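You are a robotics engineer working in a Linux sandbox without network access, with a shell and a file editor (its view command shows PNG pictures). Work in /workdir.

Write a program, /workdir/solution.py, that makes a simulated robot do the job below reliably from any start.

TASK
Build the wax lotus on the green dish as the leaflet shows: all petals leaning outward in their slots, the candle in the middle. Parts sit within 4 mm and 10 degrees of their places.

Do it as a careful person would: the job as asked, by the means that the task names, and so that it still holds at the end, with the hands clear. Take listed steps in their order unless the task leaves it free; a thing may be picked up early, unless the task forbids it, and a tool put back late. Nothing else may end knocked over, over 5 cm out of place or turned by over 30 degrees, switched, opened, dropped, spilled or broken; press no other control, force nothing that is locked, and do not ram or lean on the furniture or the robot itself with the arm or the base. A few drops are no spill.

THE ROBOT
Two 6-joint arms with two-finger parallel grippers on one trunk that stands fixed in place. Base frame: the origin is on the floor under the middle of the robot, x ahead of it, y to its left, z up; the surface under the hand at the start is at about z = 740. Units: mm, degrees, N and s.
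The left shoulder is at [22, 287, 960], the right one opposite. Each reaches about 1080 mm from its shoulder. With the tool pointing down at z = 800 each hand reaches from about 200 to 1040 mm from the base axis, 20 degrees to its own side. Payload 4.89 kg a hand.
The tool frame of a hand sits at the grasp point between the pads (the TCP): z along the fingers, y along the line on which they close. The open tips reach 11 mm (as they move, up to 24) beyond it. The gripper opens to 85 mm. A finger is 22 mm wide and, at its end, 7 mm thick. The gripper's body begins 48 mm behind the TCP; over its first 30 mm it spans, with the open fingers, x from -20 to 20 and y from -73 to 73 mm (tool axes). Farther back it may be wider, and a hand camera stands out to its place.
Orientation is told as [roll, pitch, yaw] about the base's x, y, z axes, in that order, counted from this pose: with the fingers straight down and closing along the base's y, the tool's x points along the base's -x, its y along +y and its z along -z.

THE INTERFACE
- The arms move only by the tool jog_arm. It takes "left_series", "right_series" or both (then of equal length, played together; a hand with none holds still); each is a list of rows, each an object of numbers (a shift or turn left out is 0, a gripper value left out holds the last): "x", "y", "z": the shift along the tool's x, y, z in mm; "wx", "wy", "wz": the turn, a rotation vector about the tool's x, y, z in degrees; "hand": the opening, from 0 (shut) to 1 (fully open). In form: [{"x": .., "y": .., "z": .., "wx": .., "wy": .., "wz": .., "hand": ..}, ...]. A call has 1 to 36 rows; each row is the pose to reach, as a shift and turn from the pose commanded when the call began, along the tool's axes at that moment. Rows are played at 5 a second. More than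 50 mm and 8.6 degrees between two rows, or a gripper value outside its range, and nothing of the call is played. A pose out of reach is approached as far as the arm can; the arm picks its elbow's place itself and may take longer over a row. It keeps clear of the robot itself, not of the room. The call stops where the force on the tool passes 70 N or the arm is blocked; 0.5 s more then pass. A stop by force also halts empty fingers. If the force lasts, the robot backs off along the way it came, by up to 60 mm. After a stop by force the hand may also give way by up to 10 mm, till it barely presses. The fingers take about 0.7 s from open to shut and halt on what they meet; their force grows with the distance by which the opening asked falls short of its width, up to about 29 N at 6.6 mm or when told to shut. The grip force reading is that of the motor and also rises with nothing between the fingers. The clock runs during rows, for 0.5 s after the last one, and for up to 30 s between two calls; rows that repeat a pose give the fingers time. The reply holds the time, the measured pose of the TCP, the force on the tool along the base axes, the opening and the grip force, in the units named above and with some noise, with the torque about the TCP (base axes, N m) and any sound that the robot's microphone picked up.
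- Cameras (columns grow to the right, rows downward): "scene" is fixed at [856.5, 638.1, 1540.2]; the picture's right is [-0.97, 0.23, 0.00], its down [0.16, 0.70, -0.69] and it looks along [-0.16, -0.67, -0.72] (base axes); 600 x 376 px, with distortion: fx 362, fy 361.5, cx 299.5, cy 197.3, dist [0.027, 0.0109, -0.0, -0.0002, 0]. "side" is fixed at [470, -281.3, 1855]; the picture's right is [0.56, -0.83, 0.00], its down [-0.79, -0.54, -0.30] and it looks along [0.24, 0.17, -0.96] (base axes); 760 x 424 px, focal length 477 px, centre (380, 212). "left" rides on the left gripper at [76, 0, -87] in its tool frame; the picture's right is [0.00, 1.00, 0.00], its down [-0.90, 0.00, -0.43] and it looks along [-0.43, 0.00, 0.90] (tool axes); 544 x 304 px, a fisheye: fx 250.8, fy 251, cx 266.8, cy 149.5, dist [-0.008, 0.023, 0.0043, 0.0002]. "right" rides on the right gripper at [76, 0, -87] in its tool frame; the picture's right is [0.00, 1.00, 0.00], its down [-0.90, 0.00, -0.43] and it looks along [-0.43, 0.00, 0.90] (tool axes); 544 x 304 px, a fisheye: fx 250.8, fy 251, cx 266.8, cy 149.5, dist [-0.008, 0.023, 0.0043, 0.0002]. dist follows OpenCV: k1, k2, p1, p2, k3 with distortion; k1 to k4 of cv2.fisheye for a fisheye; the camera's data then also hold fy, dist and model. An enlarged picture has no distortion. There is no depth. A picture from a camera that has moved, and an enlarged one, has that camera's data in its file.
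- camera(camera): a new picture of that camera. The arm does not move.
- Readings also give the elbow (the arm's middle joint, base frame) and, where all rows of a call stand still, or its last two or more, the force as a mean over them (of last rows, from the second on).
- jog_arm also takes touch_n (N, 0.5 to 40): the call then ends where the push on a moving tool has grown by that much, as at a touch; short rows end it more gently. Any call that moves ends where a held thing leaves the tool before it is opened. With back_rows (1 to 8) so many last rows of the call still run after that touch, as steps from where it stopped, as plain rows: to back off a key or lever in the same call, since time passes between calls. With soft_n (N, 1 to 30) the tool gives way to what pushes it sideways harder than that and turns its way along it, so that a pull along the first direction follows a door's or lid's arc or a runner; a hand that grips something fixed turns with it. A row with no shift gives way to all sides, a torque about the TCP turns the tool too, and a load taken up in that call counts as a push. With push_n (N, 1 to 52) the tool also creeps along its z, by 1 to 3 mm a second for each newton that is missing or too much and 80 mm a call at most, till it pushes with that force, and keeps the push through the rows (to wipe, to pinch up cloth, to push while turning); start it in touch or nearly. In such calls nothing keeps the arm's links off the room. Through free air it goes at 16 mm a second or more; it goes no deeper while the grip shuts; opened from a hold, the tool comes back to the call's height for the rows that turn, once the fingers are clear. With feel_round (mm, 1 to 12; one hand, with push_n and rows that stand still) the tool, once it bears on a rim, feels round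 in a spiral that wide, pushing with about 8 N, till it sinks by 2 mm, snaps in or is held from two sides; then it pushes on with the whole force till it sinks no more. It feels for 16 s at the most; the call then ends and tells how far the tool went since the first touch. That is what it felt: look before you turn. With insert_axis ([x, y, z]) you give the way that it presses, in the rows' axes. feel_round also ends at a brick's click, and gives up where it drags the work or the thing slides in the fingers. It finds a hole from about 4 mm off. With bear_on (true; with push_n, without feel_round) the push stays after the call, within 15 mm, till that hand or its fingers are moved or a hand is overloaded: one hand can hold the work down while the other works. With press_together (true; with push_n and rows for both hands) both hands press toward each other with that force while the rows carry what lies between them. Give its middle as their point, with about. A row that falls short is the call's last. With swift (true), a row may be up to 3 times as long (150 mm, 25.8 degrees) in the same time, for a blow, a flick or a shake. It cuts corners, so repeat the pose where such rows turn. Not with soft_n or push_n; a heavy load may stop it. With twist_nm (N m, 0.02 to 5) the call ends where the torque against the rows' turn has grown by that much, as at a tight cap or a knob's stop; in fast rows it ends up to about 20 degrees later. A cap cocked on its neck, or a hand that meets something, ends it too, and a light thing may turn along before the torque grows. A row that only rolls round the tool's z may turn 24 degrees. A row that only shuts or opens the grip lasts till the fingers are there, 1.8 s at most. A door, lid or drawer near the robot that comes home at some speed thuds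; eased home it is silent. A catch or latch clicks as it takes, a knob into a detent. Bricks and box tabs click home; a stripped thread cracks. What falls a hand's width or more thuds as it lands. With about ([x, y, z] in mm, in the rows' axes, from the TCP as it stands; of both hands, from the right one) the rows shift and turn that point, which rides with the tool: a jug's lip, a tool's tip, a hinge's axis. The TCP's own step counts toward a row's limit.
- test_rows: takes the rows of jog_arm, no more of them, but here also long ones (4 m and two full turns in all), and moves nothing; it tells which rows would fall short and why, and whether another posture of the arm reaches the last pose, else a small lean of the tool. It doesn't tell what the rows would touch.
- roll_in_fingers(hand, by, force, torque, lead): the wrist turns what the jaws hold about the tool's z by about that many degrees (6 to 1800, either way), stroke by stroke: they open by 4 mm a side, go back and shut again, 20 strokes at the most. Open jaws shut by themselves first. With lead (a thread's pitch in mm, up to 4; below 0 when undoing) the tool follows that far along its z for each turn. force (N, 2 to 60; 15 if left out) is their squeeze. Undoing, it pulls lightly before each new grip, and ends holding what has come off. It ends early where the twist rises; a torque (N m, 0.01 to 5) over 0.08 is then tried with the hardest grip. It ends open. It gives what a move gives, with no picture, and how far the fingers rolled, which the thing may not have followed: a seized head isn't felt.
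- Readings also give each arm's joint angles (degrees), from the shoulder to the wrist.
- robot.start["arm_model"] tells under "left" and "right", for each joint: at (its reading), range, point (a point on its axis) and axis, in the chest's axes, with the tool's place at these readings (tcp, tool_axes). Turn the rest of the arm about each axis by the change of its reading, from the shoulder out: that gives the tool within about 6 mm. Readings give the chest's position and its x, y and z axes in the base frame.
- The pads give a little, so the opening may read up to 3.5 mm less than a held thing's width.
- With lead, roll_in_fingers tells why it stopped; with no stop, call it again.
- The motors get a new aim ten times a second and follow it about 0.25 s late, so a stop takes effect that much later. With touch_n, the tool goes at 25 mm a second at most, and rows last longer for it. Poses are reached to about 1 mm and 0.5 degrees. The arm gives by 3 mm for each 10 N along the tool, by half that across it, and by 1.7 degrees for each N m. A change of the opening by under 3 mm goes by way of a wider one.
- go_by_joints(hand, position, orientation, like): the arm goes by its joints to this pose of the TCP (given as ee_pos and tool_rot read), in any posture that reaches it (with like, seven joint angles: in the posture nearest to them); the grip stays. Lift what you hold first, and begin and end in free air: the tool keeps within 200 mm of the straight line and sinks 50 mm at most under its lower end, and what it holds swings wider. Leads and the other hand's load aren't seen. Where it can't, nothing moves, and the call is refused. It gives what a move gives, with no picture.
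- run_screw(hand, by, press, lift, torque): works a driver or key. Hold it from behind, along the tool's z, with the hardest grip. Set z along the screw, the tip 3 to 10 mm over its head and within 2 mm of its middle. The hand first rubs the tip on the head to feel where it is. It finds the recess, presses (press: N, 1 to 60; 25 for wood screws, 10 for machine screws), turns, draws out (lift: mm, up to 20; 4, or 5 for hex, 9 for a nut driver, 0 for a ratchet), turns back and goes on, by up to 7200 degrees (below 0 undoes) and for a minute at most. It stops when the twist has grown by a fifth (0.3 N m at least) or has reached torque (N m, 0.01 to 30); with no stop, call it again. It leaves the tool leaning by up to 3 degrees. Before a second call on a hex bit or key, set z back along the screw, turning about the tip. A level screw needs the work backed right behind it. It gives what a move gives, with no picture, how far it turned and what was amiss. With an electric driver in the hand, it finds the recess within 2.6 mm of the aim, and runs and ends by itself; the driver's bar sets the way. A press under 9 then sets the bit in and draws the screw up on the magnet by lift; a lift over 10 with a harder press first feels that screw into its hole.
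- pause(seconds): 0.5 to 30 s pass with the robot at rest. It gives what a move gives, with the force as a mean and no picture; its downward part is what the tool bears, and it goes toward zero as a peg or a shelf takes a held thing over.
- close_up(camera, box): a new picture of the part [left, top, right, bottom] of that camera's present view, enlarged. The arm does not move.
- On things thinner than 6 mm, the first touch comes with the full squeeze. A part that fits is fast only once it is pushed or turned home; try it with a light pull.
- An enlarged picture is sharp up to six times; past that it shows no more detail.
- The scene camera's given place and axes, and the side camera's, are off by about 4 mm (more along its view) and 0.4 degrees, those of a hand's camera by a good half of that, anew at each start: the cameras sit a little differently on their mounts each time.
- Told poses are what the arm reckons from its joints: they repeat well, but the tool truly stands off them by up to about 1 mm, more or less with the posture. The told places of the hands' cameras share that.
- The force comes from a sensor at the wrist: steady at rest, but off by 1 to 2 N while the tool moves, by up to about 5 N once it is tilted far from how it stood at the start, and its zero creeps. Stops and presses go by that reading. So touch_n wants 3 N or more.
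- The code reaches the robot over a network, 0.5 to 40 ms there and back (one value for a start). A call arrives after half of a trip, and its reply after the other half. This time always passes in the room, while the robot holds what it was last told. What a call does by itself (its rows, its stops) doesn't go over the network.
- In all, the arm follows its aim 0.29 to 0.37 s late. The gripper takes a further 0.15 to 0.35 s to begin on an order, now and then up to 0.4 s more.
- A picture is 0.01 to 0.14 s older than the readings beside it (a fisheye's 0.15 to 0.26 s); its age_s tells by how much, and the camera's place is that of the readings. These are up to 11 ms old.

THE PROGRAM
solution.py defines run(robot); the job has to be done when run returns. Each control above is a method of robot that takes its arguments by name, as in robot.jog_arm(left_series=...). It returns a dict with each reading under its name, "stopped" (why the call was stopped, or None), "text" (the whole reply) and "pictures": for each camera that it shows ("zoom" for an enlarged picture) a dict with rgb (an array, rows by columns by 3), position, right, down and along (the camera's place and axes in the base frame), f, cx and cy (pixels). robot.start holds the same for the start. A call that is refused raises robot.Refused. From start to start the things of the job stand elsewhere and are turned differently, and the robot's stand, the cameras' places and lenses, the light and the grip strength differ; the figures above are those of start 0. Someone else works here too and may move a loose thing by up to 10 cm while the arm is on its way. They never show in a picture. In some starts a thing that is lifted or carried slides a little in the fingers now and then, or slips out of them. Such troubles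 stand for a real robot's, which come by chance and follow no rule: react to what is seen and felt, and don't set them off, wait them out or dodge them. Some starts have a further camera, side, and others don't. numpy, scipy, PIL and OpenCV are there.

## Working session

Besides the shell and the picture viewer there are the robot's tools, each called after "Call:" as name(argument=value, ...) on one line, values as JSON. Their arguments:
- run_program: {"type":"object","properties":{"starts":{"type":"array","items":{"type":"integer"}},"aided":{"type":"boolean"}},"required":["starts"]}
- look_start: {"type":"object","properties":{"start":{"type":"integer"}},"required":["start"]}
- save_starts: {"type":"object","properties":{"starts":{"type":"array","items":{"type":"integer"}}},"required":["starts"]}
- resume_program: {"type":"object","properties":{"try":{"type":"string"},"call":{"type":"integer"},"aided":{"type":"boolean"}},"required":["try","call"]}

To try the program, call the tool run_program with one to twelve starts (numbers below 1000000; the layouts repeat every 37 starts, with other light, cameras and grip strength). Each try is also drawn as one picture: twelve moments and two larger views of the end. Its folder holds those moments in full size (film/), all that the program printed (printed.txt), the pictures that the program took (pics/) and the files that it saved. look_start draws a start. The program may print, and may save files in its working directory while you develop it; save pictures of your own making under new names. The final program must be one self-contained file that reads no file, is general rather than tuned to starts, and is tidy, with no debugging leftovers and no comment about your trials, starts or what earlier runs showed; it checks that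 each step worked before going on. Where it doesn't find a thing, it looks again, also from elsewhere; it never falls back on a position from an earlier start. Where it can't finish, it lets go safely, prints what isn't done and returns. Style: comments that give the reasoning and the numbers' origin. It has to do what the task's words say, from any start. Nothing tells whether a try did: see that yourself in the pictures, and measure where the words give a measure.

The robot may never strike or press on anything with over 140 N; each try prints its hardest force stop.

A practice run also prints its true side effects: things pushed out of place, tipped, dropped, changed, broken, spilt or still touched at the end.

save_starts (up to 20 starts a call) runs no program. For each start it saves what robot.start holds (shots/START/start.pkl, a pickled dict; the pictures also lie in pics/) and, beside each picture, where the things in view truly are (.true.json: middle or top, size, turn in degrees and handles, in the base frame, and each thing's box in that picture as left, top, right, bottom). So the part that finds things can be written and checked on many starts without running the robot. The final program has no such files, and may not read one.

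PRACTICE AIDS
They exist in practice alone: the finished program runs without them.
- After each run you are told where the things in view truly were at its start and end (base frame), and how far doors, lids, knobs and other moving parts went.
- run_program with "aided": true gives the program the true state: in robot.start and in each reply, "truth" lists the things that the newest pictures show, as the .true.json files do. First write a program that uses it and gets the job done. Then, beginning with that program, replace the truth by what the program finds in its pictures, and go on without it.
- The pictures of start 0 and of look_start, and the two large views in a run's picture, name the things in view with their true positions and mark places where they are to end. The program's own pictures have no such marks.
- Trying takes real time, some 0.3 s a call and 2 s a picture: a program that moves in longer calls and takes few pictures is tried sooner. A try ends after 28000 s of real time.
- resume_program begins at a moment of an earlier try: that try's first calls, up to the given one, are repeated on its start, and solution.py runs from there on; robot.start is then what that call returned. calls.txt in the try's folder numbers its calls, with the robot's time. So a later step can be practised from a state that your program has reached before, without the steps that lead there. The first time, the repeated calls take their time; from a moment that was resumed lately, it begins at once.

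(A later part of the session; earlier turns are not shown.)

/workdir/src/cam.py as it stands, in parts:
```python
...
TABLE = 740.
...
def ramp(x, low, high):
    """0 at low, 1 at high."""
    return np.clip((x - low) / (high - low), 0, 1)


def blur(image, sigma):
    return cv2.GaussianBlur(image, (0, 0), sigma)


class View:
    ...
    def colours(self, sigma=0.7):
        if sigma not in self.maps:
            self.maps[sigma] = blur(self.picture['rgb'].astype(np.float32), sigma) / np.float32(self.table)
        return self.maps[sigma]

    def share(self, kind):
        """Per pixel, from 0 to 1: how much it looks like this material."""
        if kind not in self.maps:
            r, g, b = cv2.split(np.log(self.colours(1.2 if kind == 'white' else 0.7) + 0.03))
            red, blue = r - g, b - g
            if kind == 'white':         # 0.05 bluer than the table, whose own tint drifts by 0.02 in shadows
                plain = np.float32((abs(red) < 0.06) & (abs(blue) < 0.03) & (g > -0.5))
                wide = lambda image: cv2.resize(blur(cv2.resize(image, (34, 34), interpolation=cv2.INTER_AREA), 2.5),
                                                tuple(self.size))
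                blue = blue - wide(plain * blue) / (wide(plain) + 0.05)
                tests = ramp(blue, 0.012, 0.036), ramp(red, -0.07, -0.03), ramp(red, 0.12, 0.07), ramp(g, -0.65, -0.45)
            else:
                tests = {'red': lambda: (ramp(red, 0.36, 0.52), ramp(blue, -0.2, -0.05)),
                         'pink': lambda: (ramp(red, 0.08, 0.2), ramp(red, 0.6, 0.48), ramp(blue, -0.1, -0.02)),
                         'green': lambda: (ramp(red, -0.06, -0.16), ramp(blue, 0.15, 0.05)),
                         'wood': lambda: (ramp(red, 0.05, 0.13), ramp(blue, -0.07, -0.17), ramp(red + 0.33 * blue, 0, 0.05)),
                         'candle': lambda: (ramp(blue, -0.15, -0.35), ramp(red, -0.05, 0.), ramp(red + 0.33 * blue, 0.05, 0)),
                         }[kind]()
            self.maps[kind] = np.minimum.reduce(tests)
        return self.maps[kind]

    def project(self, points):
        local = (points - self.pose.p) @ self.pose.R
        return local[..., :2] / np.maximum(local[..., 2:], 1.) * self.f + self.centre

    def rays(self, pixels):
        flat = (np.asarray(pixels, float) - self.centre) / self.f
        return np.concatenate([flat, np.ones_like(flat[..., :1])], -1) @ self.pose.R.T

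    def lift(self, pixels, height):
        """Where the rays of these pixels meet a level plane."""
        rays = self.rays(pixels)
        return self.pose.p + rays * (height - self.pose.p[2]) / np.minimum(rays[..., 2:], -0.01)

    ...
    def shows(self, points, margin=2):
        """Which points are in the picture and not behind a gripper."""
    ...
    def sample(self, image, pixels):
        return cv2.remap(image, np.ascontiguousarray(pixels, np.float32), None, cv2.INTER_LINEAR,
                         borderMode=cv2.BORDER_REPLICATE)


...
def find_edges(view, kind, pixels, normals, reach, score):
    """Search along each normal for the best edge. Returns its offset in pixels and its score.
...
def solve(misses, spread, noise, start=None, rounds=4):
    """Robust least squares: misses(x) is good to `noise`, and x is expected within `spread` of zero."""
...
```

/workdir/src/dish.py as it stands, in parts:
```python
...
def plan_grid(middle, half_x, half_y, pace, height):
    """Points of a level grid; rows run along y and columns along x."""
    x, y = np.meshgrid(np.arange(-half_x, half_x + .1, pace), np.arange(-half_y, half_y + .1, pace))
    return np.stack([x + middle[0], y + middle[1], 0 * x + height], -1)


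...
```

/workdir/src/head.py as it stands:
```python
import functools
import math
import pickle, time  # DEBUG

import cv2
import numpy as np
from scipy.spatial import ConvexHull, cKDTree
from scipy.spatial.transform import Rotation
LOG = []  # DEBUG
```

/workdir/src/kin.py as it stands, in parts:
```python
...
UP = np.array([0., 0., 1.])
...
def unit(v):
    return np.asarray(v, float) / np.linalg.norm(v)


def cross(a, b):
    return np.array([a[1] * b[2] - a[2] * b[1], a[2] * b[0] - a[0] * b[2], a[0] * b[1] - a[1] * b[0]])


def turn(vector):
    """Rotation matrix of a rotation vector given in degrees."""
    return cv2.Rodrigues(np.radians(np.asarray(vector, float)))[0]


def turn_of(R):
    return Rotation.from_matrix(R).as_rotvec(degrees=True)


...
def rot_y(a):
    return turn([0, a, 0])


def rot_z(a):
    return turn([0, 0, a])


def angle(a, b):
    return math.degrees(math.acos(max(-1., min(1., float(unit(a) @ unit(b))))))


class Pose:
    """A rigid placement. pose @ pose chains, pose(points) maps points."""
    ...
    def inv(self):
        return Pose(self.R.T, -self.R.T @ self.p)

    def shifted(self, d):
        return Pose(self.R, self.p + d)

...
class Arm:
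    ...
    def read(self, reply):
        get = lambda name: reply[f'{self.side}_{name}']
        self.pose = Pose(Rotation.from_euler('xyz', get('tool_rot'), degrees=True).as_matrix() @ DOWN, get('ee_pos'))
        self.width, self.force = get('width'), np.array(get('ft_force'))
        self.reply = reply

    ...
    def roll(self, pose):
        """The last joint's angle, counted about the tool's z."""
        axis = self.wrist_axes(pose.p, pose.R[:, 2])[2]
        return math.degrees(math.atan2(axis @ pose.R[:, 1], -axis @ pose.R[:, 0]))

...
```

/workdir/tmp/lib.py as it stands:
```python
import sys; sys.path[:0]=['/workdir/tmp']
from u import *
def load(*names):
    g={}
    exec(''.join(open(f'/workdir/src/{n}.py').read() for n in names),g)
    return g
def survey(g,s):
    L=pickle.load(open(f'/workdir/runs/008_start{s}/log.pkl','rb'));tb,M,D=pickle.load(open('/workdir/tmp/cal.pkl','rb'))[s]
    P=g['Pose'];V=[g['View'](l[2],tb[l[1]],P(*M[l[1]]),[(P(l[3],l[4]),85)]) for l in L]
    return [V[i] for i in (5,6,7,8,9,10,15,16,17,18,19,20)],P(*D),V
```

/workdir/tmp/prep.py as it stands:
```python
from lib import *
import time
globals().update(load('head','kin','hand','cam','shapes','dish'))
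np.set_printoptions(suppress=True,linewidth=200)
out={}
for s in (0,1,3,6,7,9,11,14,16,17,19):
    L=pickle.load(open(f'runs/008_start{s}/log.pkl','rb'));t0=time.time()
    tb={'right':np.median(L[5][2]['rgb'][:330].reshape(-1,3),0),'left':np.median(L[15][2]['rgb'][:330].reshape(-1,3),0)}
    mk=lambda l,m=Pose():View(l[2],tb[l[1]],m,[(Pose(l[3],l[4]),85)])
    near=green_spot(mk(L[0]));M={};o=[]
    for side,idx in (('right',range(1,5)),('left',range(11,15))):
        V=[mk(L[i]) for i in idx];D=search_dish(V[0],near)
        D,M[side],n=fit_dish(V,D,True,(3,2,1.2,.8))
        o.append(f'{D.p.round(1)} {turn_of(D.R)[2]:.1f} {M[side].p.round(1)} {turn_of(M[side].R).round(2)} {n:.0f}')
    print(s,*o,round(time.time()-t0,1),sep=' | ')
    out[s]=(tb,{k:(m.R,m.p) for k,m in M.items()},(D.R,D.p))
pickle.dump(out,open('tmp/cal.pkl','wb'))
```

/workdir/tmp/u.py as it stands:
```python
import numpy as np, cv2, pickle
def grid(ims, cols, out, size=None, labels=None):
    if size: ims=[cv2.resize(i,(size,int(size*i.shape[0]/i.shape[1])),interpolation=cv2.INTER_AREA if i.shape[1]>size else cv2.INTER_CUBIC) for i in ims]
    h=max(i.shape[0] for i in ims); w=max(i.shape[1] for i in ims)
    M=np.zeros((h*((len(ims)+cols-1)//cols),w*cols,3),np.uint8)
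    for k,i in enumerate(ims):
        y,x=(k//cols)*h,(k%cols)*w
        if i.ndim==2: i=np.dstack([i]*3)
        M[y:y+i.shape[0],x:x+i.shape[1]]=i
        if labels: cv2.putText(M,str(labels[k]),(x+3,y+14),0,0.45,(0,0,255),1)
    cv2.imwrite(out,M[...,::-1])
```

View /workdir/tmp/o.png

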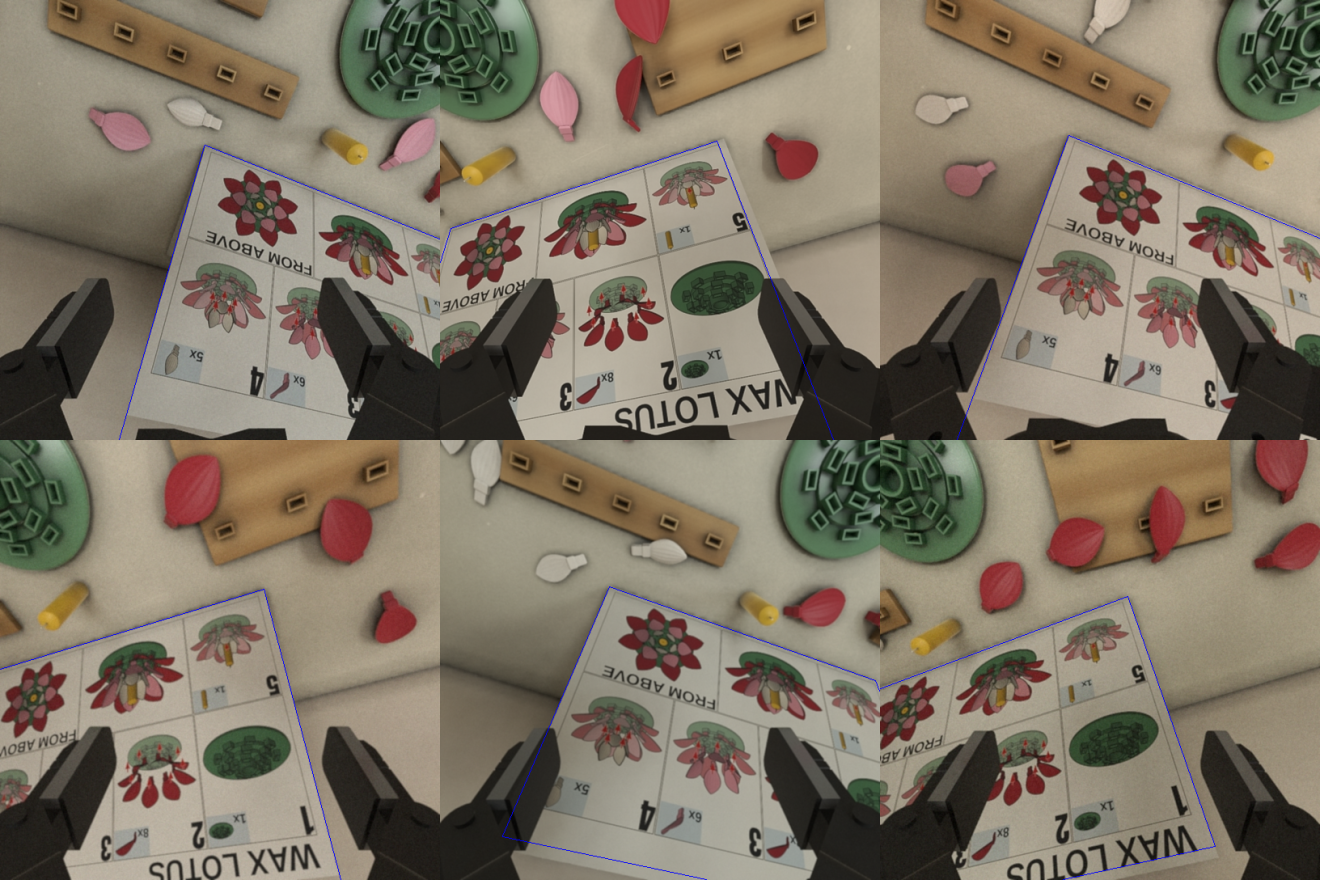

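```bash
cd /workdir
cat > src/shapes.py <<'EOF'


# ---------------------------------------------------------------- the things' shapes
# All sizes were measured in close pictures. A petal's frame: the origin is under its tab,
# x runs across the blade, y the way that it leans and z up the tab.
# Per kind of blade: half width, length of the spine, the spine's lean at the foot, its bend up to the tip.
BLADES = {'red': (25., 69.3, 48.3, 20.), 'pink': (22., 61.8, 32.5, 6.8), 'white': (16., 50.3, 19.5, -11.)}
CANDLE_RADIUS, CANDLE_HEIGHT = 10.3, 87.


def hull(vertices, pose=Pose()):
    """A convex piece: its vertices, and its triangles wound anticlockwise from outside."""
    vertices = pose(vertices)
    solid = ConvexHull(vertices)
    faces = solid.simplices.copy()
    a, b, c = (vertices[faces[:, k]] for k in range(3))
    inward = (np.cross(b - a, c - a) * solid.equations[:, :3]).sum(1) < 0
    faces[inward] = faces[inward, ::-1]
    return vertices, faces


def block(a, b, low, high, bevel=0., pose=Pose()):
    return hull([[sx * (a - bevel * (k != 0)), sy * (b - bevel * (k != 1)), z + sz * bevel * (k != 2)]
                 for sx in (1, -1) for sy in (1, -1) for z, sz in ((low, 1), (high, -1))
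                 for k in range(3 if bevel else 1)], pose)


def lathe(*profile):
    return hull([rot_z(bearing) @ [radius, 0, z] for radius, z in profile for bearing in range(0, 360, 12)])


def blade_surface(kind, s, u):
    """Points in the middle of a blade, at s (0 foot, 1 tip) and u (-1 to 1 across), and the spine's normal.

    The spine is an arc, the half width a power of a sine, and the blade is cupped by 0.31 of that."""
    width, length, lean, bend = BLADES[kind]
    s, u = np.broadcast_arrays(np.asarray(s, float), u)
    chord, slope = np.radians(lean + bend * s / 2), np.radians(lean + bend * s)
    along = length * s * np.sinc(bend * s / 360)
    normal = np.stack([0 * s, -np.cos(slope), np.sin(slope)], -1)
    end = np.where(s < 0.5, 5.1, 0.9)
    half = end + (width - end) * abs(np.sin(np.pi * s)) ** 0.82
    spine = np.stack([half * u, 0.6 + along * np.sin(chord), 17.7 + along * np.cos(chord)], -1)
    return spine + (0.31 * half * u * u)[..., None] * normal, normal


def blade(kind):
    s = np.array([0, .07, .14, .22, .3, .38, .46, .54, .62, .7, .78, .85, .91, .96, 1])
    middle, normal = blade_surface(kind, s[:, None], np.linspace(-1, 1, 7))
    rings = np.concatenate([middle + normal, (middle - normal)[:, ::-1]], 1)        # 2 mm thick
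    index = np.arange(rings.size // 3).reshape(len(s), 14)
    after = np.roll(index, -1, 1)
    quads = np.concatenate([np.stack([index[:-1], after[:-1], after[1:], index[1:]], -1).reshape(-1, 4),
                            [[j, 13 - j, 12 - j, j + 1] for j in range(6)],
                            [index[-1, [j, j + 1, 12 - j, 13 - j]] for j in range(6)]])
    return rings.reshape(-1, 3), np.concatenate([quads[:, [0, 1, 2]], quads[:, [0, 2, 3]]])


class Shape:
    """A triangle mesh, joined from closed pieces, with a cloud of points on it that lie about `pace` apart."""

    def __init__(self, pace, *pieces):
        self.vertices = np.concatenate([v for v, _ in pieces])
        firsts = np.cumsum([0] + [len(v) for v, _ in pieces])
        self.faces = np.concatenate([f + first for (_, f), first in zip(pieces, firsts)])
        sides = np.sort(self.faces[:, [0, 1, 1, 2, 2, 0]].reshape(-1, 2), 1)
        order = np.lexsort(sides.T)
        self.edges, self.beside = sides[order[::2]], order.reshape(-1, 2) // 3
        corners = self.vertices[self.faces]
        normals = np.cross(corners[:, 1] - corners[:, 0], corners[:, 2] - corners[:, 0])
        normals /= np.linalg.norm(normals, axis=1)[:, None] + 1e-9
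        creases = self.edges[np.prod(normals[self.beside], 1).sum(1) < 0.8]
        points = [np.linspace(a, b, int(2 * np.linalg.norm(a - b) / pace) + 2) for a, b in self.vertices[creases]]
        for triangle in corners:
            n = int(1.5 * np.ptp(triangle, axis=0).max() / pace) + 2
            i, j = np.triu_indices(n + 1)
            points.append(np.c_[i, j - i, n - j] / n @ triangle)
        points = np.concatenate(points)                 # the creases come first, so thinning keeps them
        self.cloud = points[np.unique(np.round(points / pace), axis=0, return_index=True)[1]]
        self.middle = self.cloud.mean(0)
        self.few = self.cloud[::max(1, len(self.cloud) // 70)]

    def silhouette(self, flat, size):
        """The mask of the shape in a picture of this size, from the vertices' places in it, and the near faces."""
        a, b, c = (flat[self.faces[:, k]] for k in range(3))
        front = (b - a)[:, 0] * (c - a)[:, 1] < (b - a)[:, 1] * (c - a)[:, 0]
        mask = np.zeros(tuple(size[::-1]), np.uint8)
        for triangle in np.int32(np.clip(flat, -3e4, 3e4) * 16)[self.faces[front]]:
            cv2.fillConvexPoly(mask, triangle, 1, cv2.LINE_8, 4)
        return mask, front

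    def outline(self, flat, pace):
        """About every `pace` along the silhouette's border: a point of the shape, and the outward normal."""
        low, zoom = flat.min(0), 280 / np.ptp(flat, axis=0).max()
        mask, front = self.silhouette((flat - low) * zoom + 10, (300, 300))
        edges = self.edges[front[self.beside[:, 0]] != front[self.beside[:, 1]]]
        runs = flat[edges[:, 1]] - flat[edges[:, 0]]
        lengths = np.linalg.norm(runs, axis=1) + 1e-9
        ends = np.cumsum(lengths)
        marks = np.arange(pace / 2, ends[-1], pace)
        k = np.searchsorted(ends, marks)
        t = ((ends[k] - marks) / lengths[k])[:, None]
        spots, normals = flat[edges[k, 1]] - t * runs[k], runs[k, ::-1] * [1, -1] / lengths[k, None]
        # Of the folds, only those with the shape on just one side belong to the border.
        left, right = (mask[tuple(np.int32((spots - low) * zoom + 10.5 + d * normals).T[::-1])] for d in (-2, 2))
        points = self.vertices[edges[k, 1]] * (1 - t) + self.vertices[edges[k, 0]] * t
        return points[left != right], (normals * np.where(left, 1, -1)[:, None])[left != right]

    @functools.cached_property
    def stencils(self):
        """4200 turns of the shape, some 15 degrees apart, and a matrix that rates them all on a Patch."""
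        turns, rows, cells, weights = [], [], [], []
        for k in range(140):                            # a golden-angle spiral of lines of view
            base = rot_y(math.degrees(math.acos(1 - (2 * k + 1) / 140))) @ rot_z(137.508 * k)
            flat = ((self.vertices - self.middle) @ base.T)[:, :2]
            border = ((self.outline(flat, 3.5)[0] - self.middle) @ base.T)[:, :2]
            inner = np.argwhere(self.silhouette(flat + 60, (121, 121))[0][::5, ::5])[:, ::-1] * 5 - 60.
            layer = np.r_[np.zeros(len(border), int), np.ones(len(inner), int)]
            for spin in range(0, 360, 12):
                at = np.int32(np.r_[border, inner] @ rot_z(spin)[:2, :2].T / 1.5 + 40.5)
                rows.append(np.full(len(at), len(turns)))
                cells.append((layer * 81 + at[:, 1]) * 81 + at[:, 0])
                turns.append(rot_z(spin) @ base)
        rows, cells = np.concatenate(rows), np.concatenate(cells)
        return turns, csr_matrix((np.ones(len(rows), np.float32), (rows, cells)), (len(turns), 2 * 81 * 81))


SHAPES = {kind: Shape(2.2, block(6, 2.4, 0, 14, 0.5), block(7.5, 3.4, 12.6, 22, 0.9), blade(kind)) for kind in BLADES}
SHAPES['candle'] = Shape(3., lathe((CANDLE_RADIUS, 0), (CANDLE_RADIUS, CANDLE_HEIGHT - 1.5), (5.5, CANDLE_HEIGHT + 1.5)))
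EOF
sed -i 's/^from scipy.spatial import/from scipy.sparse import csr_matrix\nfrom scipy.spatial import/' src/head.py
cat > src/find.py <<'EOF'


# ---------------------------------------------------------------- finding things in pictures
class Thing:
    """Something on the table. kind is its material; views are the pictures that its pose rests on."""

    def __init__(self, kind, pose, shape=None, views=(), quality=1.):
        self.kind, self.pose, self.shape = kind, pose, shape or SHAPES[kind]
        self.views, self.quality = list(views), quality

    @property
    def middle(self):
        return self.pose(self.shape.middle)

    @property
    def cloud(self):
        return self.pose(self.shape.cloud)

    def mask(self, view, margin_mm):
        mask = self.shape.silhouette(view.project(self.pose(self.shape.vertices)), view.size)[0]
        return cv2.dilate(mask, np.ones((2 * round(margin_mm * view.scale(self.middle)) + 1,) * 2)) > 0

    def shown(self, view):
        """The part of it that a view shows, from 0 to 1."""
        return view.shows(self.pose(self.shape.few)).mean()


def part_score(step, inside, outside):
    """A part's outline: a step in colour above the grain, its material inside and preferably none outside."""
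    return np.sqrt(np.maximum(np.linalg.norm(step, axis=-1) - 0.03, 0)) * (0.15 + inside) * (1.1 - outside)


def outline_edges(view, thing, pose, reach_mm, pace_mm):
    """The shown outline points of a thing, where each was found in the picture, the normals, the scores."""
    scale = view.scale(pose(thing.shape.middle))
    points, normals = thing.shape.outline(view.project(pose(thing.shape.vertices)), pace_mm * scale)
    shown = view.shows(pose(points), 3)
    points, normals = points[shown], normals[shown]
    pixels = view.project(pose(points))
    if not len(points):
        return points, pixels, normals, np.zeros(0)
    offsets, scores = find_edges(view, thing.kind, pixels, normals, max(1.5, reach_mm * scale), part_score)
    return points, pixels + normals * offsets[:, None], normals, scores


def fit(thing, views, reaches, spread=(8, 8, 8, 20, 20, 20), axes=np.eye(3), pivot=None, pace=2.):
    """A copy of the thing, moved until its outline lies on the edges in the views.

    spread tells how far it may be off, in mm along and degrees about the axes, which meet in the pivot."""
    frame = Pose(axes, thing.middle if pivot is None else pivot)
    spread, local = np.array(spread, float), frame.inv() @ thing.pose
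    moved = lambda x: frame @ Pose(turn(x[3:]), x[:3]) @ local

    def misses(x):
        pose = moved(x)
        return np.concatenate([((view.project(pose(points[ok])) - pixels[ok]) * normals[ok]).sum(1) / view.scale(frame.p)
                               for view, (points, pixels, normals, scores) in zip(views, edges) for ok in [scores > 0.03]])

    x = np.zeros(6)
    for reach in reaches:
        edges = [outline_edges(view, thing, moved(x), reach, pace) for view in views]
        x = solve(misses, spread, reach / 2, x)
    fitted = Thing(thing.kind, moved(x), thing.shape, views)
    fitted.quality = agreement(fitted, views)
    return fitted


def agreement(thing, views):
    """From 0 to 1: how much of the shown outline lies on edges, and how much of the inside has the right colour."""
    rim, inside = [np.zeros(1)], [np.zeros(1)]
    for view in views:
        points, pixels, _, scores = outline_edges(view, thing, thing.pose, 2., 2.)
        off = np.linalg.norm(view.project(thing.pose(points)) - pixels, axis=1)
        rim.append(ramp(scores, 0.02, 0.1) / (1 + (off / (0.6 + 0.5 * view.scale(thing.middle))) ** 4))
        few = thing.pose(thing.shape.few)
        colour = view.sample(cv2.dilate(view.share(thing.kind), np.ones((3, 3))), view.project(few)[None])[0]
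        inside.append(colour[view.shows(few)])
    return np.concatenate(rim).mean() * math.sqrt(np.concatenate(inside).mean())


def guesses(kind, view, blob, distance, count):
    """Poses of a part that could explain a blob (a mask) which lies this far from the camera, best first.

    The picture is resampled square to the blob's ray, 1.5 mm a cell. A pose scores for each bit of outline
    on the colour's border, and loses for outline off it and for inside points off the colour."""
    shape, ray = SHAPES[kind], unit(view.rays(np.argwhere(blob).mean(0)[::-1]))
    across = unit(cross(view.pose.R[:, 1], ray))
    frame = Pose(np.c_[across, cross(ray, across), ray], view.pose.p + ray * distance)
    grid = frame(plan_grid((0, 0), 135, 135, 1.5, 0))
    pixels = view.project(grid)
    colour = np.uint8(view.sample(view.share(kind), pixels) > 0.5)
    shown = view.shows(grid.reshape(-1, 3)).reshape(colour.shape)
    depth = 1.5 * sum(cv2.distanceTransform(m, cv2.DIST_L2, 3) for m in (colour, 1 - colour))
    layers = np.float32([np.exp(-((depth - 1.4) / 2.5) ** 2) - np.where(colour, 0.3, 0.5), np.where(colour, 0.1, -0.8)])
    layers[:, ~shown] = 0
    spots = np.argwhere(cv2.dilate(view.sample(np.uint8(blob), pixels), np.ones((3, 3)))[40:-40:2, 40:-40:2]) * 2
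    if not len(spots):
        return []
    turns, stencils = shape.stencils
    scores = stencils @ np.stack([layers[:, v:v + 81, u:u + 81].ravel() for v, u in spots], 1)
    poses = []
    for k in np.argsort(-scores.max(1))[:600]:
        R, middle = frame.R @ turns[k], grid[tuple(spots[scores[k].argmax()] + 40)]
        if all(np.linalg.norm(middle - other(shape.middle)) > 12 or np.trace(R.T @ other.R) < 2.7 for other in poses):
            poses.append(Pose(R, middle - R @ shape.middle))        # a trace of 2.7 is a turn of 32 degrees
            if len(poses) == count:
                break
    return poses


def seat(kind, pose, view, views):
    """Slide a guess along its ray, to the height over the table at which the views see most of its colour."""
    shape = SHAPES[kind]
    few, ray = pose(shape.few), unit(pose(shape.middle) - view.pose.p)
    heights = np.arange(0, 66, 3.)
    shifts = (TABLE + heights - pose(shape.vertices)[:, 2].min())[:, None] / ray[2] * ray
    colour = sum(other.sample(other.share(kind), other.project(few + shifts[:, None])).mean(1) for other in views)
    return pose.shifted(shifts[np.argmax(colour - heights / 1000)])


def best_views(thing, views, count=3):
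    """A few views that show a thing well and from different sides; the newest are preferred."""
    ray = lambda view: unit(thing.middle - view.pose.p)
    rated = {view: thing.shown(view) - ray(view)[2] + min(view.scale(thing.middle), 3) / 6
             for view in views if thing.shown(view) > 0.55 and ray(view)[2] < -0.45}
    chosen = []
    while rated and len(chosen) < count:
        chosen.append(max(rated, key=lambda v: rated[v] + min([40] + [angle(ray(v), ray(c)) for c in chosen]) / 50))
        del rated[chosen[-1]]
    return chosen


def identify(kind, view, blob, views):
    """The part that explains a blob best in all views, or None."""
    distance = np.linalg.norm(view.lift(np.argwhere(blob).mean(0)[::-1], TABLE + 15) - view.pose.p)
    trials = []
    for pose in guesses(kind, view, blob, distance, 10):
        thing = Thing(kind, seat(kind, pose, view, views))
        chosen = trials[0].views if trials and np.linalg.norm(trials[0].middle - thing.middle) < 25 else \
            best_views(thing, views)
        if chosen:
            trials.append(fit(thing, chosen, (5, 3.5, 2), pace=3.))
    trials = [fit(t, t.views, (2.5, 1.5, 1)) for t in sorted(trials, key=lambda t: -t.quality)[:3]]
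    LOG.append(('identify', kind, [round(t.quality, 2) for t in trials], [t.middle.round() for t in trials[:1]]))  # DEBUG
    return max((t for t in trials if t.cloud[:, 2].min() > TABLE - 5), key=lambda t: t.quality, default=None)


def mosaic(views, image, grid):
    """The median, on a grid of points, of image(view) over the views that show each point."""
    stack = [np.where(view.shows(grid.reshape(-1, 3), 4).reshape(grid.shape[:2]),
                      view.sample(image(view), view.project(grid)), np.inf) for view in views]
    stack = np.sort(stack, 0)
    middle = np.take_along_axis(stack, np.maximum(np.isfinite(stack).sum(0) - 1, 0)[None] // 2, 0)[0]
    return np.float32(np.where(np.isfinite(middle), middle, 0))


def find_rectangle(plan, grid, size, yaws, open_end=False):
    """Where a filled rectangle stands out most on a plan: its score from 0 to 1, and its pose on the table.

    With open_end, what lies beyond its far side does not count."""
    pace = grid[0, 1, 0] - grid[0, 0, 0]
    half = math.ceil((math.hypot(*size) / 2 + 15) / pace)
    padded = cv2.copyMakeBorder(plan, *[half] * 4, cv2.BORDER_CONSTANT)
    best = (0., None)
    for yaw in yaws:
        local = plan_grid((0, 0), half * pace, half * pace, pace, 0) @ rot_z(yaw)
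        out = (abs(local[..., :2]) - np.array(size) / 2).max(-1)
        inner, outer = (-20 < out) & (out < 0), (0 < out) & (out < 12) & ~(open_end & (local[..., 0] > size[0] / 2))
        pattern = np.float32(inner / inner.sum() - outer / outer.sum())
        _, score, _, (u, v) = cv2.minMaxLoc(cv2.matchTemplate(padded, pattern, cv2.TM_CCORR))
        if score > best[0]:
            best = (score, Pose(rot_z(yaw), [*grid[v, u, :2], TABLE]))
    return best


# The racks that the petals came in: the board's size, and the x and y of its slotted posts.
RACKS = (((249, 198), (-99.5, -4.5, 90.5), (-75, 0, 75)), ((129, 192), (-40, 40), (-72, 0, 72)),
         ((50, 272), (0,), (-111.2, -55.6, 0, 55.6, 111.2)))
BOARD, POST = 12., 24.
LEVEL = (5, 5, 0.01, 0.01, 0.01, 3)                     # the spread of a thing that stands flat on the table


def find_racks(views, grid):
    wood, racks = mosaic(views, lambda view: view.share('wood'), grid), []
    for (length, width), xs, ys in RACKS:
        score, pose = find_rectangle(wood, grid, (length, width), range(-90, 90, 2))
        if score > 0.45:
            board = block(length / 2, width / 2, 0, BOARD, 0.8)
            rack = Thing('wood', pose, Shape(30., board))
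            rack = fit(rack, [view for view in views if rack.shown(view) > 0.3], (5, 3, 1.5), LEVEL, pace=5.)
            posts = [block(5.6, 9.5, BOARD, POST, pose=Pose(p=[x, y, 0])) for x in xs for y in ys]
            racks.append(Thing('wood', rack.pose, Shape(3.5, board, *posts)))
            wood[(abs(rack.pose.inv()(grid)[..., :2]) < [length / 2 + 5, width / 2 + 5]).all(-1)] = 0
    return racks


def find_leaflet(views, grid):
    """The leaflet is a card of 422 by 315 mm that leans back by 26 degrees; seen from above, it hides a wedge."""
    paper = lambda view: sum(view.share(kind) for kind in ('paper', 'red', 'pink', 'green')).clip(0, 1)
    score, pose = find_rectangle(mosaic(views, paper, grid), grid, (60, 422), range(-30, 31), open_end=True)
    wedge = hull([[x - 32, y, z] for y in (-213, 213) for x, z in ((0, 0), (138, 284), (145, 284), (145, 0))])
    LOG.append(('leaflet', score))  # DEBUG
    return [Thing('paper', pose, Shape(8., wedge))] if score > 0.4 else []


def find_borders(views, grid):
    """The table's four borders (near, far, right, left): each is the first long dark or tinted line from its middle.

    The foot of a wall shows as a dark line too, so all but the near one are kept off like walls."""
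    bright = mosaic(views, lambda view: view.colours()[..., 1] * (1 - view.share('wood')), grid)
    borders = []
    for axis, least in ((0, 300), (1, 450)):
        places = grid[0, :, 0] if axis == 0 else grid[:, 0, 1]
        lines = bright if axis == 0 else bright.T
        lines = lines[len(lines) // 8:-len(lines) // 8]
        for way in (-1, 1):
            drop = np.median(np.roll(lines, 3 * way, 1) - lines, 0)
            off = way * (places - places.mean())
            found = (off > least) & (drop > 0.1)
            borders.append(places.mean() + way * off[found].min(initial=off.max()))
    return borders
EOF
python - <<'EOF'
s=open('src/cam.py').read()
i=s.index("            if kind == 'white':         #");j=s.index("            else:\n                tests = {")
s=s[:i]+'''            if kind in ('white', 'paper'):      # 0.05 bluer than the table, whose tint drifts by 0.02 in shadows
                plain = np.float32((abs(red) < 0.06) & (abs(blue) < 0.03) & (g > -0.5))
                wide = lambda image: cv2.resize(blur(cv2.resize(image, (34, 34), interpolation=cv2.INTER_AREA), 2.5),
                                                tuple(self.size))
                blue = blue - wide(plain * blue) / (wide(plain) + 0.05)
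                tests = (ramp(blue, 0.012, 0.036), ramp(red, -0.07, -0.03), ramp(red, 0.12, 0.07),
                         ramp(g, -0.65, -0.45) if kind == 'white' else 1 + 0 * g)
'''+s[j:]
s=s.replace("1.2 if kind == 'white' else 0.7","1.2 if kind in ('white', 'paper') else 0.7")
open('src/cam.py','w').write(s)
EOF
cat > tmp/t.py <<'EOF'
from lib import *
import time
t0=time.time();g=load('head','kin','hand','cam','shapes','dish','find');globals().update(g);print(time.time()-t0)
np.set_printoptions(suppress=True,linewidth=200)
for s in (0,1,3,6,7,9,11,14,16,17,19):
    V,D,A=survey(g,s);t0=time.time()
    G=plan_grid(D.p,480,680,4,TABLE)
    B=find_borders(V,G);t1=time.time();F=find_leaflet(V,G);t2=time.time();R=find_racks(V,G+[0,0,8])
    f=lambda t:f'{(t.pose.p-D.p)[:2].round(1)}{turn_of(t.pose.R)[2]:.1f}'
    print(s,(np.array(B)-D.p[[0,0,1,1]]).round(),[f(t) for t in F],round(LOG[-1][1],2),[f(t) for t in R],np.round([t1-t0,t2-t1,time.time()-t2],1))
EOF
python tmp/t.py
```

```text
0.7091357707977295
0 [-400.  396. -600.  600.] ['[216.   4.]-2.0'] 0.51 ['[ 20.3 270. ]-0.0', '[ -45.4 -256.2]-0.1', '[ 103.5 -243.5]-3.2'] [3.  2.9 4.1]
1 [-400.  396. -600.  600.] ['[236.   8.]0.0'] 0.49 ['[ 19.5 270.1]0.3', '[ -44.3 -253.9]-0.3', '[ 111.3 -233.9]0.0'] [2.7 3.2 4.3]
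3 [-400.  396. -596.  600.] ['[236.  44.]0.0'] 0.56 ['[ 20.8 270. ]-0.0', '[ -30.  -276.9]7.6', '[ 111.6 -232.3]0.1'] [2.7 3.2 4.2]
6 [-400.  396. -600.  600.] ['[236.   0.]-2.0'] 0.6 ['[ 20.3 270.1]0.1', '[ -48.7 -255.6]-0.4', '[ 107.5 -235.1]-0.4'] [3.  3.4 4.3]
7 [-400.  396. -600.  600.] ['[244.  76.]0.0'] 0.53 ['[ 20.1 270.6]0.0', '[ -37.8 -218.9]-6.4', '[ 109.8 -236.3]-0.5'] [2.5 2.9 4. ]
9 [-400.  396. -600.  600.] ['[224.  28.]-1.0'] 0.59 ['[ 20.3 269.9]0.1', '[ -20.7 -260.5]0.3', '[ 103.4 -237.3]0.4'] [2.6 3.1 3.6]
11 [-400.  396. -596.  600.] ['[244. -12.]1.0'] 0.64 ['[ 20.7 269.7]0.1', '[ -30.  -266.2]-5.3', '[ 110.2 -232.7]0.1'] [2.5 2.7 3.8]
14 [-400.  392. -600.  600.] ['[236. -12.]0.0'] 0.6 ['[ 36.8 249.2]-6.3', '[ -44.9 -255.1]-0.3', '[ 110.8 -235.9]-0.2'] [2.7 3.1 3.7]
16 [-400.  396. -600.  600.] ['[232.   0.]4.0'] 0.58 ['[ 20.  270.2]0.3', '[ -45.4 -255.4]-0.4', '[ 109.4 -235.4]-0.3'] [2.5 3.1 4.4]
17 [-400.  396. -600.  600.] ['[236.  32.]0.0'] 0.48 ['[ 37.7 212.6]-4.1', '[ -23.3 -278.7]-2.9', '[ 124.3 -214. ]1.1'] [3.  3.3 3.4]
19 [-400.  396. -600.  600.] ['[240.  44.]1.0'] 0.53 ['[ 19.5 269.7]-0.0', '[ -51.2 -289.5]2.4', '[ 112.4 -235.9]0.2'] [2.1 2.6 3.2]
```

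```bash
cd /workdir && cat >> src/find.py <<'EOF'


COUNTS = {'red': 8, 'pink': 6, 'white': 5, 'candle': 1}
GOOD = 0.55                                             # a right fit rates 0.65 to 0.95, a wrong one below 0.5


def blobs(kind, view, things, borders):
    """Patches of a part's colour on the table that no known thing explains, as masks; whole ones first."""
    scale = view.scale(view.lift(view.centre, TABLE))
    mask = view.share(kind) > 0.5
    for thing in things:
        if thing.kind in (kind, 'paper') or (thing.kind, kind) == ('red', 'pink'):
            mask &= ~thing.mask(view, 8 if thing.kind == 'paper' else 2.5)
    size = max(2, round(2.5 * scale))
    count, labels = cv2.connectedComponents(cv2.morphologyEx(np.uint8(mask), cv2.MORPH_OPEN, np.ones((size, size))))
    found = []
    for k in np.nonzero(np.bincount(labels.ravel())[1:] > 60 * scale ** 2)[0] + 1:
        points = view.lift(np.argwhere(labels == k)[::7, ::-1], TABLE + 15)
        middle, shown = points.mean(0), view.shows(points, 4).mean()
        area = 7 * len(points) * shown / view.scale(middle) ** 2
        if area > 170 and borders[0] < middle[0] < borders[1] and borders[2] < middle[1] < borders[3]:
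            whole = view.shows(middle + (points - middle) * 1.25, 4).mean()
            found.append((whole - unit(middle - view.pose.p)[2] / 2, middle, labels == k))
    return found


def discover(views, things, borders):
    """Add the parts that the views show to things. Returns the places of patches that stayed unexplained."""
    puzzles = []
    for kind in COUNTS:
        tried = []
        while True:
            fresh = lambda view, middle: not any(view is v and np.linalg.norm(middle - m) < 8 for v, m in tried) and \
                sum(np.linalg.norm(middle - m) < 20 for _, m in tried) < 3
            queue = sorted(((*blob, view) for view in views for blob in blobs(kind, view, things, borders)
                            if fresh(view, blob[1])), key=lambda blob: -blob[0])
            done = []
            for _, middle, blob, view in queue:
                if all(np.linalg.norm(middle - other) > 75 for other in done):
                    thing = identify(kind, view, blob, views)
                    if thing and thing.quality > GOOD and not any(overlap(thing, other) for other in things):
                        things.append(thing)
                    else:
                        tried.append((view, middle))
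                    done.append(middle)
            if not done:
                break
        puzzles += [(kind, middle) for view in views for _, middle, _ in blobs(kind, view, things, borders)]
    return puzzles


def overlap(a, b):
    """Whether two fits claim the same part."""
    if a.kind != b.kind or np.linalg.norm(a.middle - b.middle) > 60:
        return False
    return (cKDTree(b.cloud).query(a.pose(a.shape.few))[0] < 3).mean() > 0.5
EOF
sed -i 's/if score > 0.4 else \[\]/if score > 0.25 else []/' src/find.py
cat > tmp/scan.py <<'EOF'
from lib import *
import time,json
g=load('head','kin','hand','cam','shapes','dish','find');globals().update(g)
np.set_printoptions(suppress=True,linewidth=220)
SZ={'red':[0,28,27.4],'pink':[0,17,34.4],'white':[0,5,33.5]}
out={}
try: out=pickle.load(open('tmp/worlds.pkl','rb'))
except: pass
for s in map(int,sys.argv[1:]):
    V,D,A=survey(g,s)
    G=plan_grid(D.p,480,680,4,TABLE)
    B=find_borders(V,G);things=find_leaflet(V,G)+find_racks(V,G+[0,0,8]);t0=time.time();LOG.clear()
    pz=discover(V,things,B)
    T=json.load(open(f'shots/{s}/pics/000_scene.true.json'))['things']
    try: T+=json.load(open(f'shots/{s}/pics/000_side.true.json'))['things']
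    except: pass
    print(s,{k:sum(t.kind==k for t in things) for k in COUNTS},'tries',len(LOG),'t',round(time.time()-t0),'puzzles',[(k,m[:2].round().tolist()) for k,m in pz][:8])
    for t in things:
        if t.kind not in COUNTS: continue
        c=t.pose(SZ.get(t.kind,[0,0,0]));m=min((q for q in T if t.kind in q['name']),key=lambda q:np.linalg.norm(c-q['centre']),default=None)
        e=c-m['centre'] if m else np.ones(3)*99;tilt=angle(t.pose.R[:,2],UP);known=np.linalg.norm(e)<35
        if t.quality<.7 or len(t.views)<2 or (known and (np.linalg.norm(e)>3.5 or abs(tilt-m['tilt'])>4)):
            print('   ',t.kind,c.round(),'q',round(t.quality,2),len(t.views),'up',t.pose.R[2].round(2),'low',round(t.cloud[:,2].min()-TABLE,1),(e.round(1),round(tilt-m['tilt'])) if known else '')
    out[s]=(B,(D.R,D.p),[(t.kind,t.pose.R,t.pose.p,t.quality,len(t.shape.vertices)) for t in things])
    pickle.dump(out,open('tmp/worlds.pkl','wb'))
EOF
python tmp/scan.py 0 1 3 6
```

```text
0 {'red': 8, 'pink': 6, 'white': 5, 'candle': 1} tries 20 t 9 puzzles []
1 {'red': 8, 'pink': 6, 'white': 5, 'candle': 1} tries 20 t 9 puzzles []
    white [ 899. -317.  758.] q 0.56 3 up [-0.53 -0.74 -0.42] low -2.3 
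3 {'red': 8, 'pink': 6, 'white': 5, 'candle': 1} tries 21 t 8 puzzles [('white', [975.0, -230.0])]
    pink [ 467. -134.  745.] q 0.87 3 up [ 0.04 -0.89  0.46] low 1.6 (array([ 2.3, -0.5,  3. ]), 1)
6 {'red': 8, 'pink': 6, 'white': 5, 'candle': 1} tries 21 t 9 puzzles []
    white [ 782. -171.  753.] q 0.68 3 up [ 0.14 -0.87  0.47] low -0.3 
    white [ 883. -109.  755.] q 0.68 3 up [-0.17  0.91 -0.37] low 5.1 
    white [910.  72. 745.] q 0.56 3 up [-0.12 -0.99  0.11] low 0.2 (array([0.6, 1.5, 2.1]), 4)
```

```bash
cd /workdir && python tmp/scan.py 7 9 11 14 16 17 19
cat > tmp/low.py <<'EOF'
from lib import *
g=load('head','kin','hand','cam','shapes','dish','find');globals().update(g)
W=pickle.load(open('tmp/worlds.pkl','rb'));ims=[];labs=[]
def overlay(t,v,r=55,size=200):
    c=v.project(t.middle);h=r*v.scale(t.middle);z=size/(2*h)
    im=cv2.warpAffine(v.picture['rgb'],np.array([[z,0,size/2-c[0]*z],[0,z,size/2-c[1]*z]]),(size,size),flags=cv2.INTER_CUBIC)
    pts=t.shape.outline(v.project(t.pose(t.shape.vertices)),3*v.scale(t.middle))[0]
    for p in (v.project(t.pose(pts))-c)*z+size/2: cv2.circle(im,tuple(np.round(p*4).astype(int)),3,(0,0,255),-1,cv2.LINE_AA,2)
    return im
for s in W:
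    V=None
    for k,R,p,q,n in W[s][2]:
        if k in COUNTS and q<float(sys.argv[1]):
            V=V or survey(g,s)[0];t=Thing(k,Pose(R,p))
            for v in (best_views(t,V)*3)[:3]: ims.append(overlay(t,v,size=170));labs.append(f'{s} {q:.2f}')
grid(ims[:54],9,'tmp/o.png',labels=labs)
EOF
python tmp/low.py 0.67
```

```text
7 {'red': 8, 'pink': 6, 'white': 5, 'candle': 1} tries 20 t 13 puzzles []
9 {'red': 8, 'pink': 6, 'white': 5, 'candle': 1} tries 20 t 12 puzzles []
11 {'red': 8, 'pink': 6, 'white': 5, 'candle': 1} tries 20 t 12 puzzles []
    red [1056.  269.  742.] q 0.57 3 up [-0.02 -0.69  0.72] low -1.0 (array([ 1.3, -1. ,  0.3]), 2)
    white [ 906. -122.  745.] q 0.67 3 up [ 0.23 -0.95  0.21] low 0.1 
    candle [ 804. -109.  831.] q 0.67 3 up [-0.01  0.02 -1.  ] low 2.8 
14 {'red': 8, 'pink': 6, 'white': 5, 'candle': 1} tries 20 t 12 puzzles []
16 {'red': 8, 'pink': 6, 'white': 5, 'candle': 1} tries 20 t 12 puzzles []
    white [ 645. -467.  743.] q 0.65 3 up [ 0.04 -0.98  0.18] low -1.1 
17 {'red': 8, 'pink': 6, 'white': 4, 'candle': 1} tries 27 t 17 puzzles [('white', [885.0, -9.0]), ('white', [882.0, -7.0]), ('white', [981.0, -189.0]), ('white', [876.0, 2.0]), ('white', [903.0, -11.0]), ('white', [877.0, 4.0]), ('white', [906.0, -10.0])]
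19 {'red': 8, 'pink': 6, 'white': 5, 'candle': 1} tries 20 t 10 puzzles []
    pink [1019. -260.  743.] q 0.6 3 up [ 0.   -0.9   0.44] low -1.4 (array([ 0.9, -0.6,  0.7]), 2)
```

View /workdir/tmp/o.png

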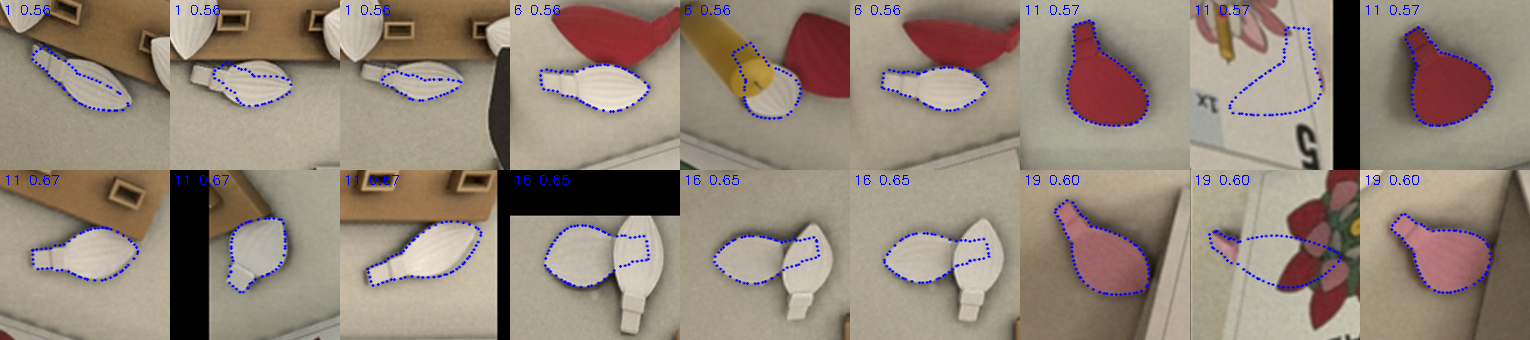

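```bash
cd /workdir && cat >> tmp/lib.py <<'EOF'
def crop(v,img,P,r=55,size=200):
    c=v.project(P);h=r*v.scale(P);z=size/(2*h)
    return cv2.warpAffine(img,np.array([[z,0,size/2-c[0]*z],[0,z,size/2-c[1]*z]]),(size,size),flags=cv2.INTER_CUBIC)
def overlay(t,v,r=55,size=200,others=()):
    im=crop(v,v.picture['rgb'],t.middle,r,size);c=v.project(t.middle);z=size/(2*r*v.scale(t.middle))
    for u in (t,*others):
        pts=u.shape.outline(v.project(u.pose(u.shape.vertices)),3*v.scale(u.middle))[0]
        for p in (v.project(u.pose(pts))-c)*z+size/2: cv2.circle(im,tuple(np.round(np.clip(p,-1e4,1e4)*4).astype(int)),3,(0,0,255),-1,cv2.LINE_AA,2)
    return im
EOF
cat > tmp/t.py <<'EOF'
from lib import *
g=load('head','kin','hand','cam','shapes','dish','find');globals().update(g)
ims=[]
for s,P in ((1,[899,-317,750]),(17,[890,-5,750])):
    V=survey(g,s)[0];P=np.array(P,float);U=[v for v in V if v.shows(P[None])[0]][:4]
    for v in (U*4)[:4]: ims+=[crop(v,v.picture['rgb'],P,70,190),crop(v,np.uint8(255*v.share('white')),P,70,190)]
grid(ims,8,'tmp/o.png')
EOF
python tmp/t.py
```

```text
(no output)
```

View /workdir/tmp/o.png

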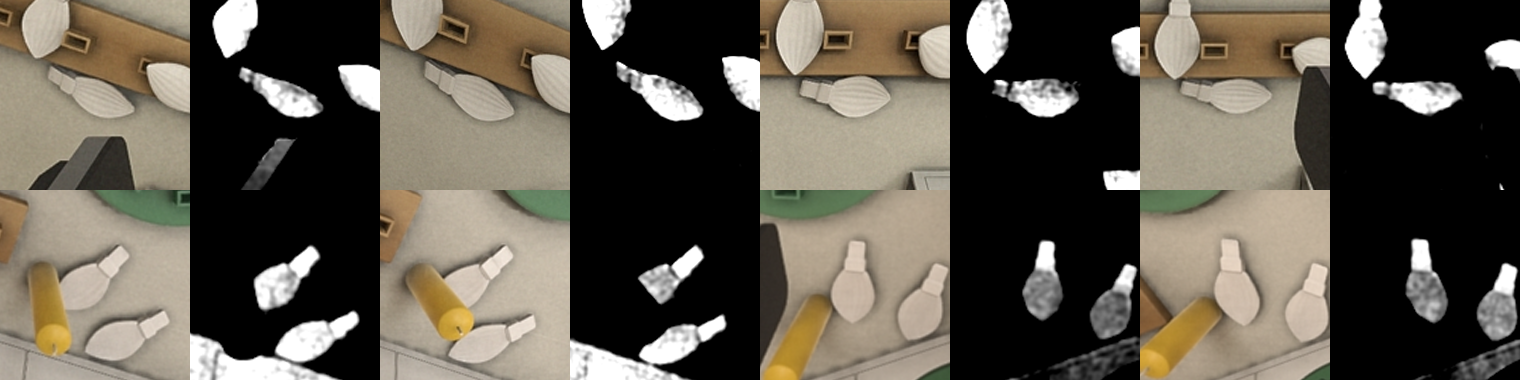

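```bash
cd /workdir && cat > tmp/t.py <<'EOF'
from lib import *
g=load('head','kin','hand','cam','shapes','dish','find');globals().update(g)
np.set_printoptions(suppress=True,linewidth=220,precision=3)
W=pickle.load(open('tmp/worlds.pkl','rb'))
for s in W:
    V=survey(g,s)[0];T=[Thing(k,Pose(R,p)) for k,R,p,q,n in W[s][2] if k=='white' and q>.7];o={0:[],1:[]}
    for i,v in enumerate(V):
        r,gg,b=cv2.split(np.log(v.colours(1.2)+.03));a=r-gg;b=b-gg
        for t in T:
            if t.shown(v)<.95: continue
            m=cv2.erode(np.uint8(t.mask(v,0)),np.ones((5,5)))>0;ring=t.mask(v,25)&~t.mask(v,8)&(abs(a)<.07)&(abs(b)<.07)&(gg>-.5)
            if ring.sum()>800 and m.sum()>100: o[i>5].append([np.median(a[ring]),np.median(b[ring]),np.median(gg[ring]),b[ring].std(),np.median(a[m])-np.median(a[ring]),np.median(b[m])-np.median(b[ring]),np.median(gg[m])-np.median(gg[ring]),v.share('white')[m].mean()])
    for c in o:
        if o[c]: x=np.array(o[c]);print(s,c,len(x),'min',x.min(0),'max',x.max(0))
EOF
python tmp/t.py
```

```text
0 0 14 min [-0.014 -0.038 -0.083  0.005 -0.005  0.036  0.096  0.314] max [ 0.01   0.013  0.184  0.013 -0.     0.058  0.194  0.999]
0 1 3 min [ 0.008 -0.019 -0.151  0.006 -0.006  0.044  0.127  0.874] max [ 0.009 -0.01  -0.074  0.009  0.     0.045  0.165  0.973]
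1 0 11 min [-0.012 -0.017 -0.079  0.006 -0.01   0.039  0.15   0.911] max [ 0.001  0.007  0.094  0.027 -0.001  0.053  0.223  1.   ]
1 1 3 min [-0.001 -0.02  -0.172  0.005 -0.004  0.045  0.176  0.914] max [ 0.004 -0.013 -0.118  0.006 -0.001  0.047  0.198  0.973]
3 0 16 min [-0.011 -0.028 -0.044  0.004 -0.008  0.038  0.099  0.88 ] max [ 0.01   0.018  0.237  0.022 -0.001  0.052  0.259  0.995]
3 1 1 min [ 0.004 -0.007  0.006  0.006 -0.001  0.039  0.111  0.957] max [ 0.004 -0.007  0.006  0.006 -0.001  0.039  0.111  0.957]
6 0 8 min [-0.003 -0.035 -0.111  0.004 -0.002  0.032  0.109  0.485] max [ 0.013  0.007 -0.029  0.026  0.003  0.056  0.156  1.   ]
7 0 16 min [-0.008 -0.04  -0.075  0.003 -0.009  0.038  0.101  0.179] max [ 0.01  -0.002  0.038  0.015  0.001  0.06   0.191  0.996]
9 0 17 min [-0.011 -0.024 -0.101  0.004 -0.004  0.036  0.089  0.904] max [0.008 0.014 0.253 0.02  0.001 0.055 0.188 0.975]
9 1 2 min [-0.001 -0.01  -0.045  0.018 -0.003  0.04   0.102  0.911] max [ 0.    -0.008 -0.013  0.019 -0.002  0.043  0.125  0.92 ]
11 0 11 min [-0.009 -0.024 -0.097  0.003 -0.005  0.032  0.107  0.726] max [0.008 0.015 0.141 0.016 0.002 0.049 0.151 0.994]
11 1 3 min [ 0.006 -0.014 -0.116  0.002  0.     0.038  0.131  0.676] max [ 0.012 -0.006  0.02   0.013  0.001  0.042  0.146  0.974]
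14 0 15 min [-0.011 -0.03  -0.05   0.003 -0.008  0.03   0.057  0.719] max [0.008 0.011 0.093 0.019 0.008 0.062 0.154 1.   ]
16 0 14 min [-0.005 -0.015 -0.078  0.003 -0.009  0.037  0.094  0.862] max [ 0.009  0.008  0.029  0.015 -0.002  0.047  0.197  0.998]
17 0 10 min [-0.012 -0.027 -0.227  0.004 -0.004  0.035  0.088  0.534] max [0.009 0.006 0.042 0.023 0.001 0.051 0.194 0.989]
17 1 2 min [ 0.003 -0.018 -0.153  0.016 -0.     0.038  0.112  0.496] max [ 0.008 -0.011 -0.06   0.019 -0.     0.038  0.113  0.654]
19 0 16 min [-0.001 -0.025 -0.14   0.007 -0.005  0.039  0.116  0.79 ] max [ 0.015  0.003  0.063  0.021 -0.     0.052  0.199  0.99 ]
19 1 1 min [ 0.013 -0.024 -0.152  0.022 -0.001  0.045  0.144  0.543] max [ 0.013 -0.024 -0.152  0.022 -0.001  0.045  0.144  0.543]
```

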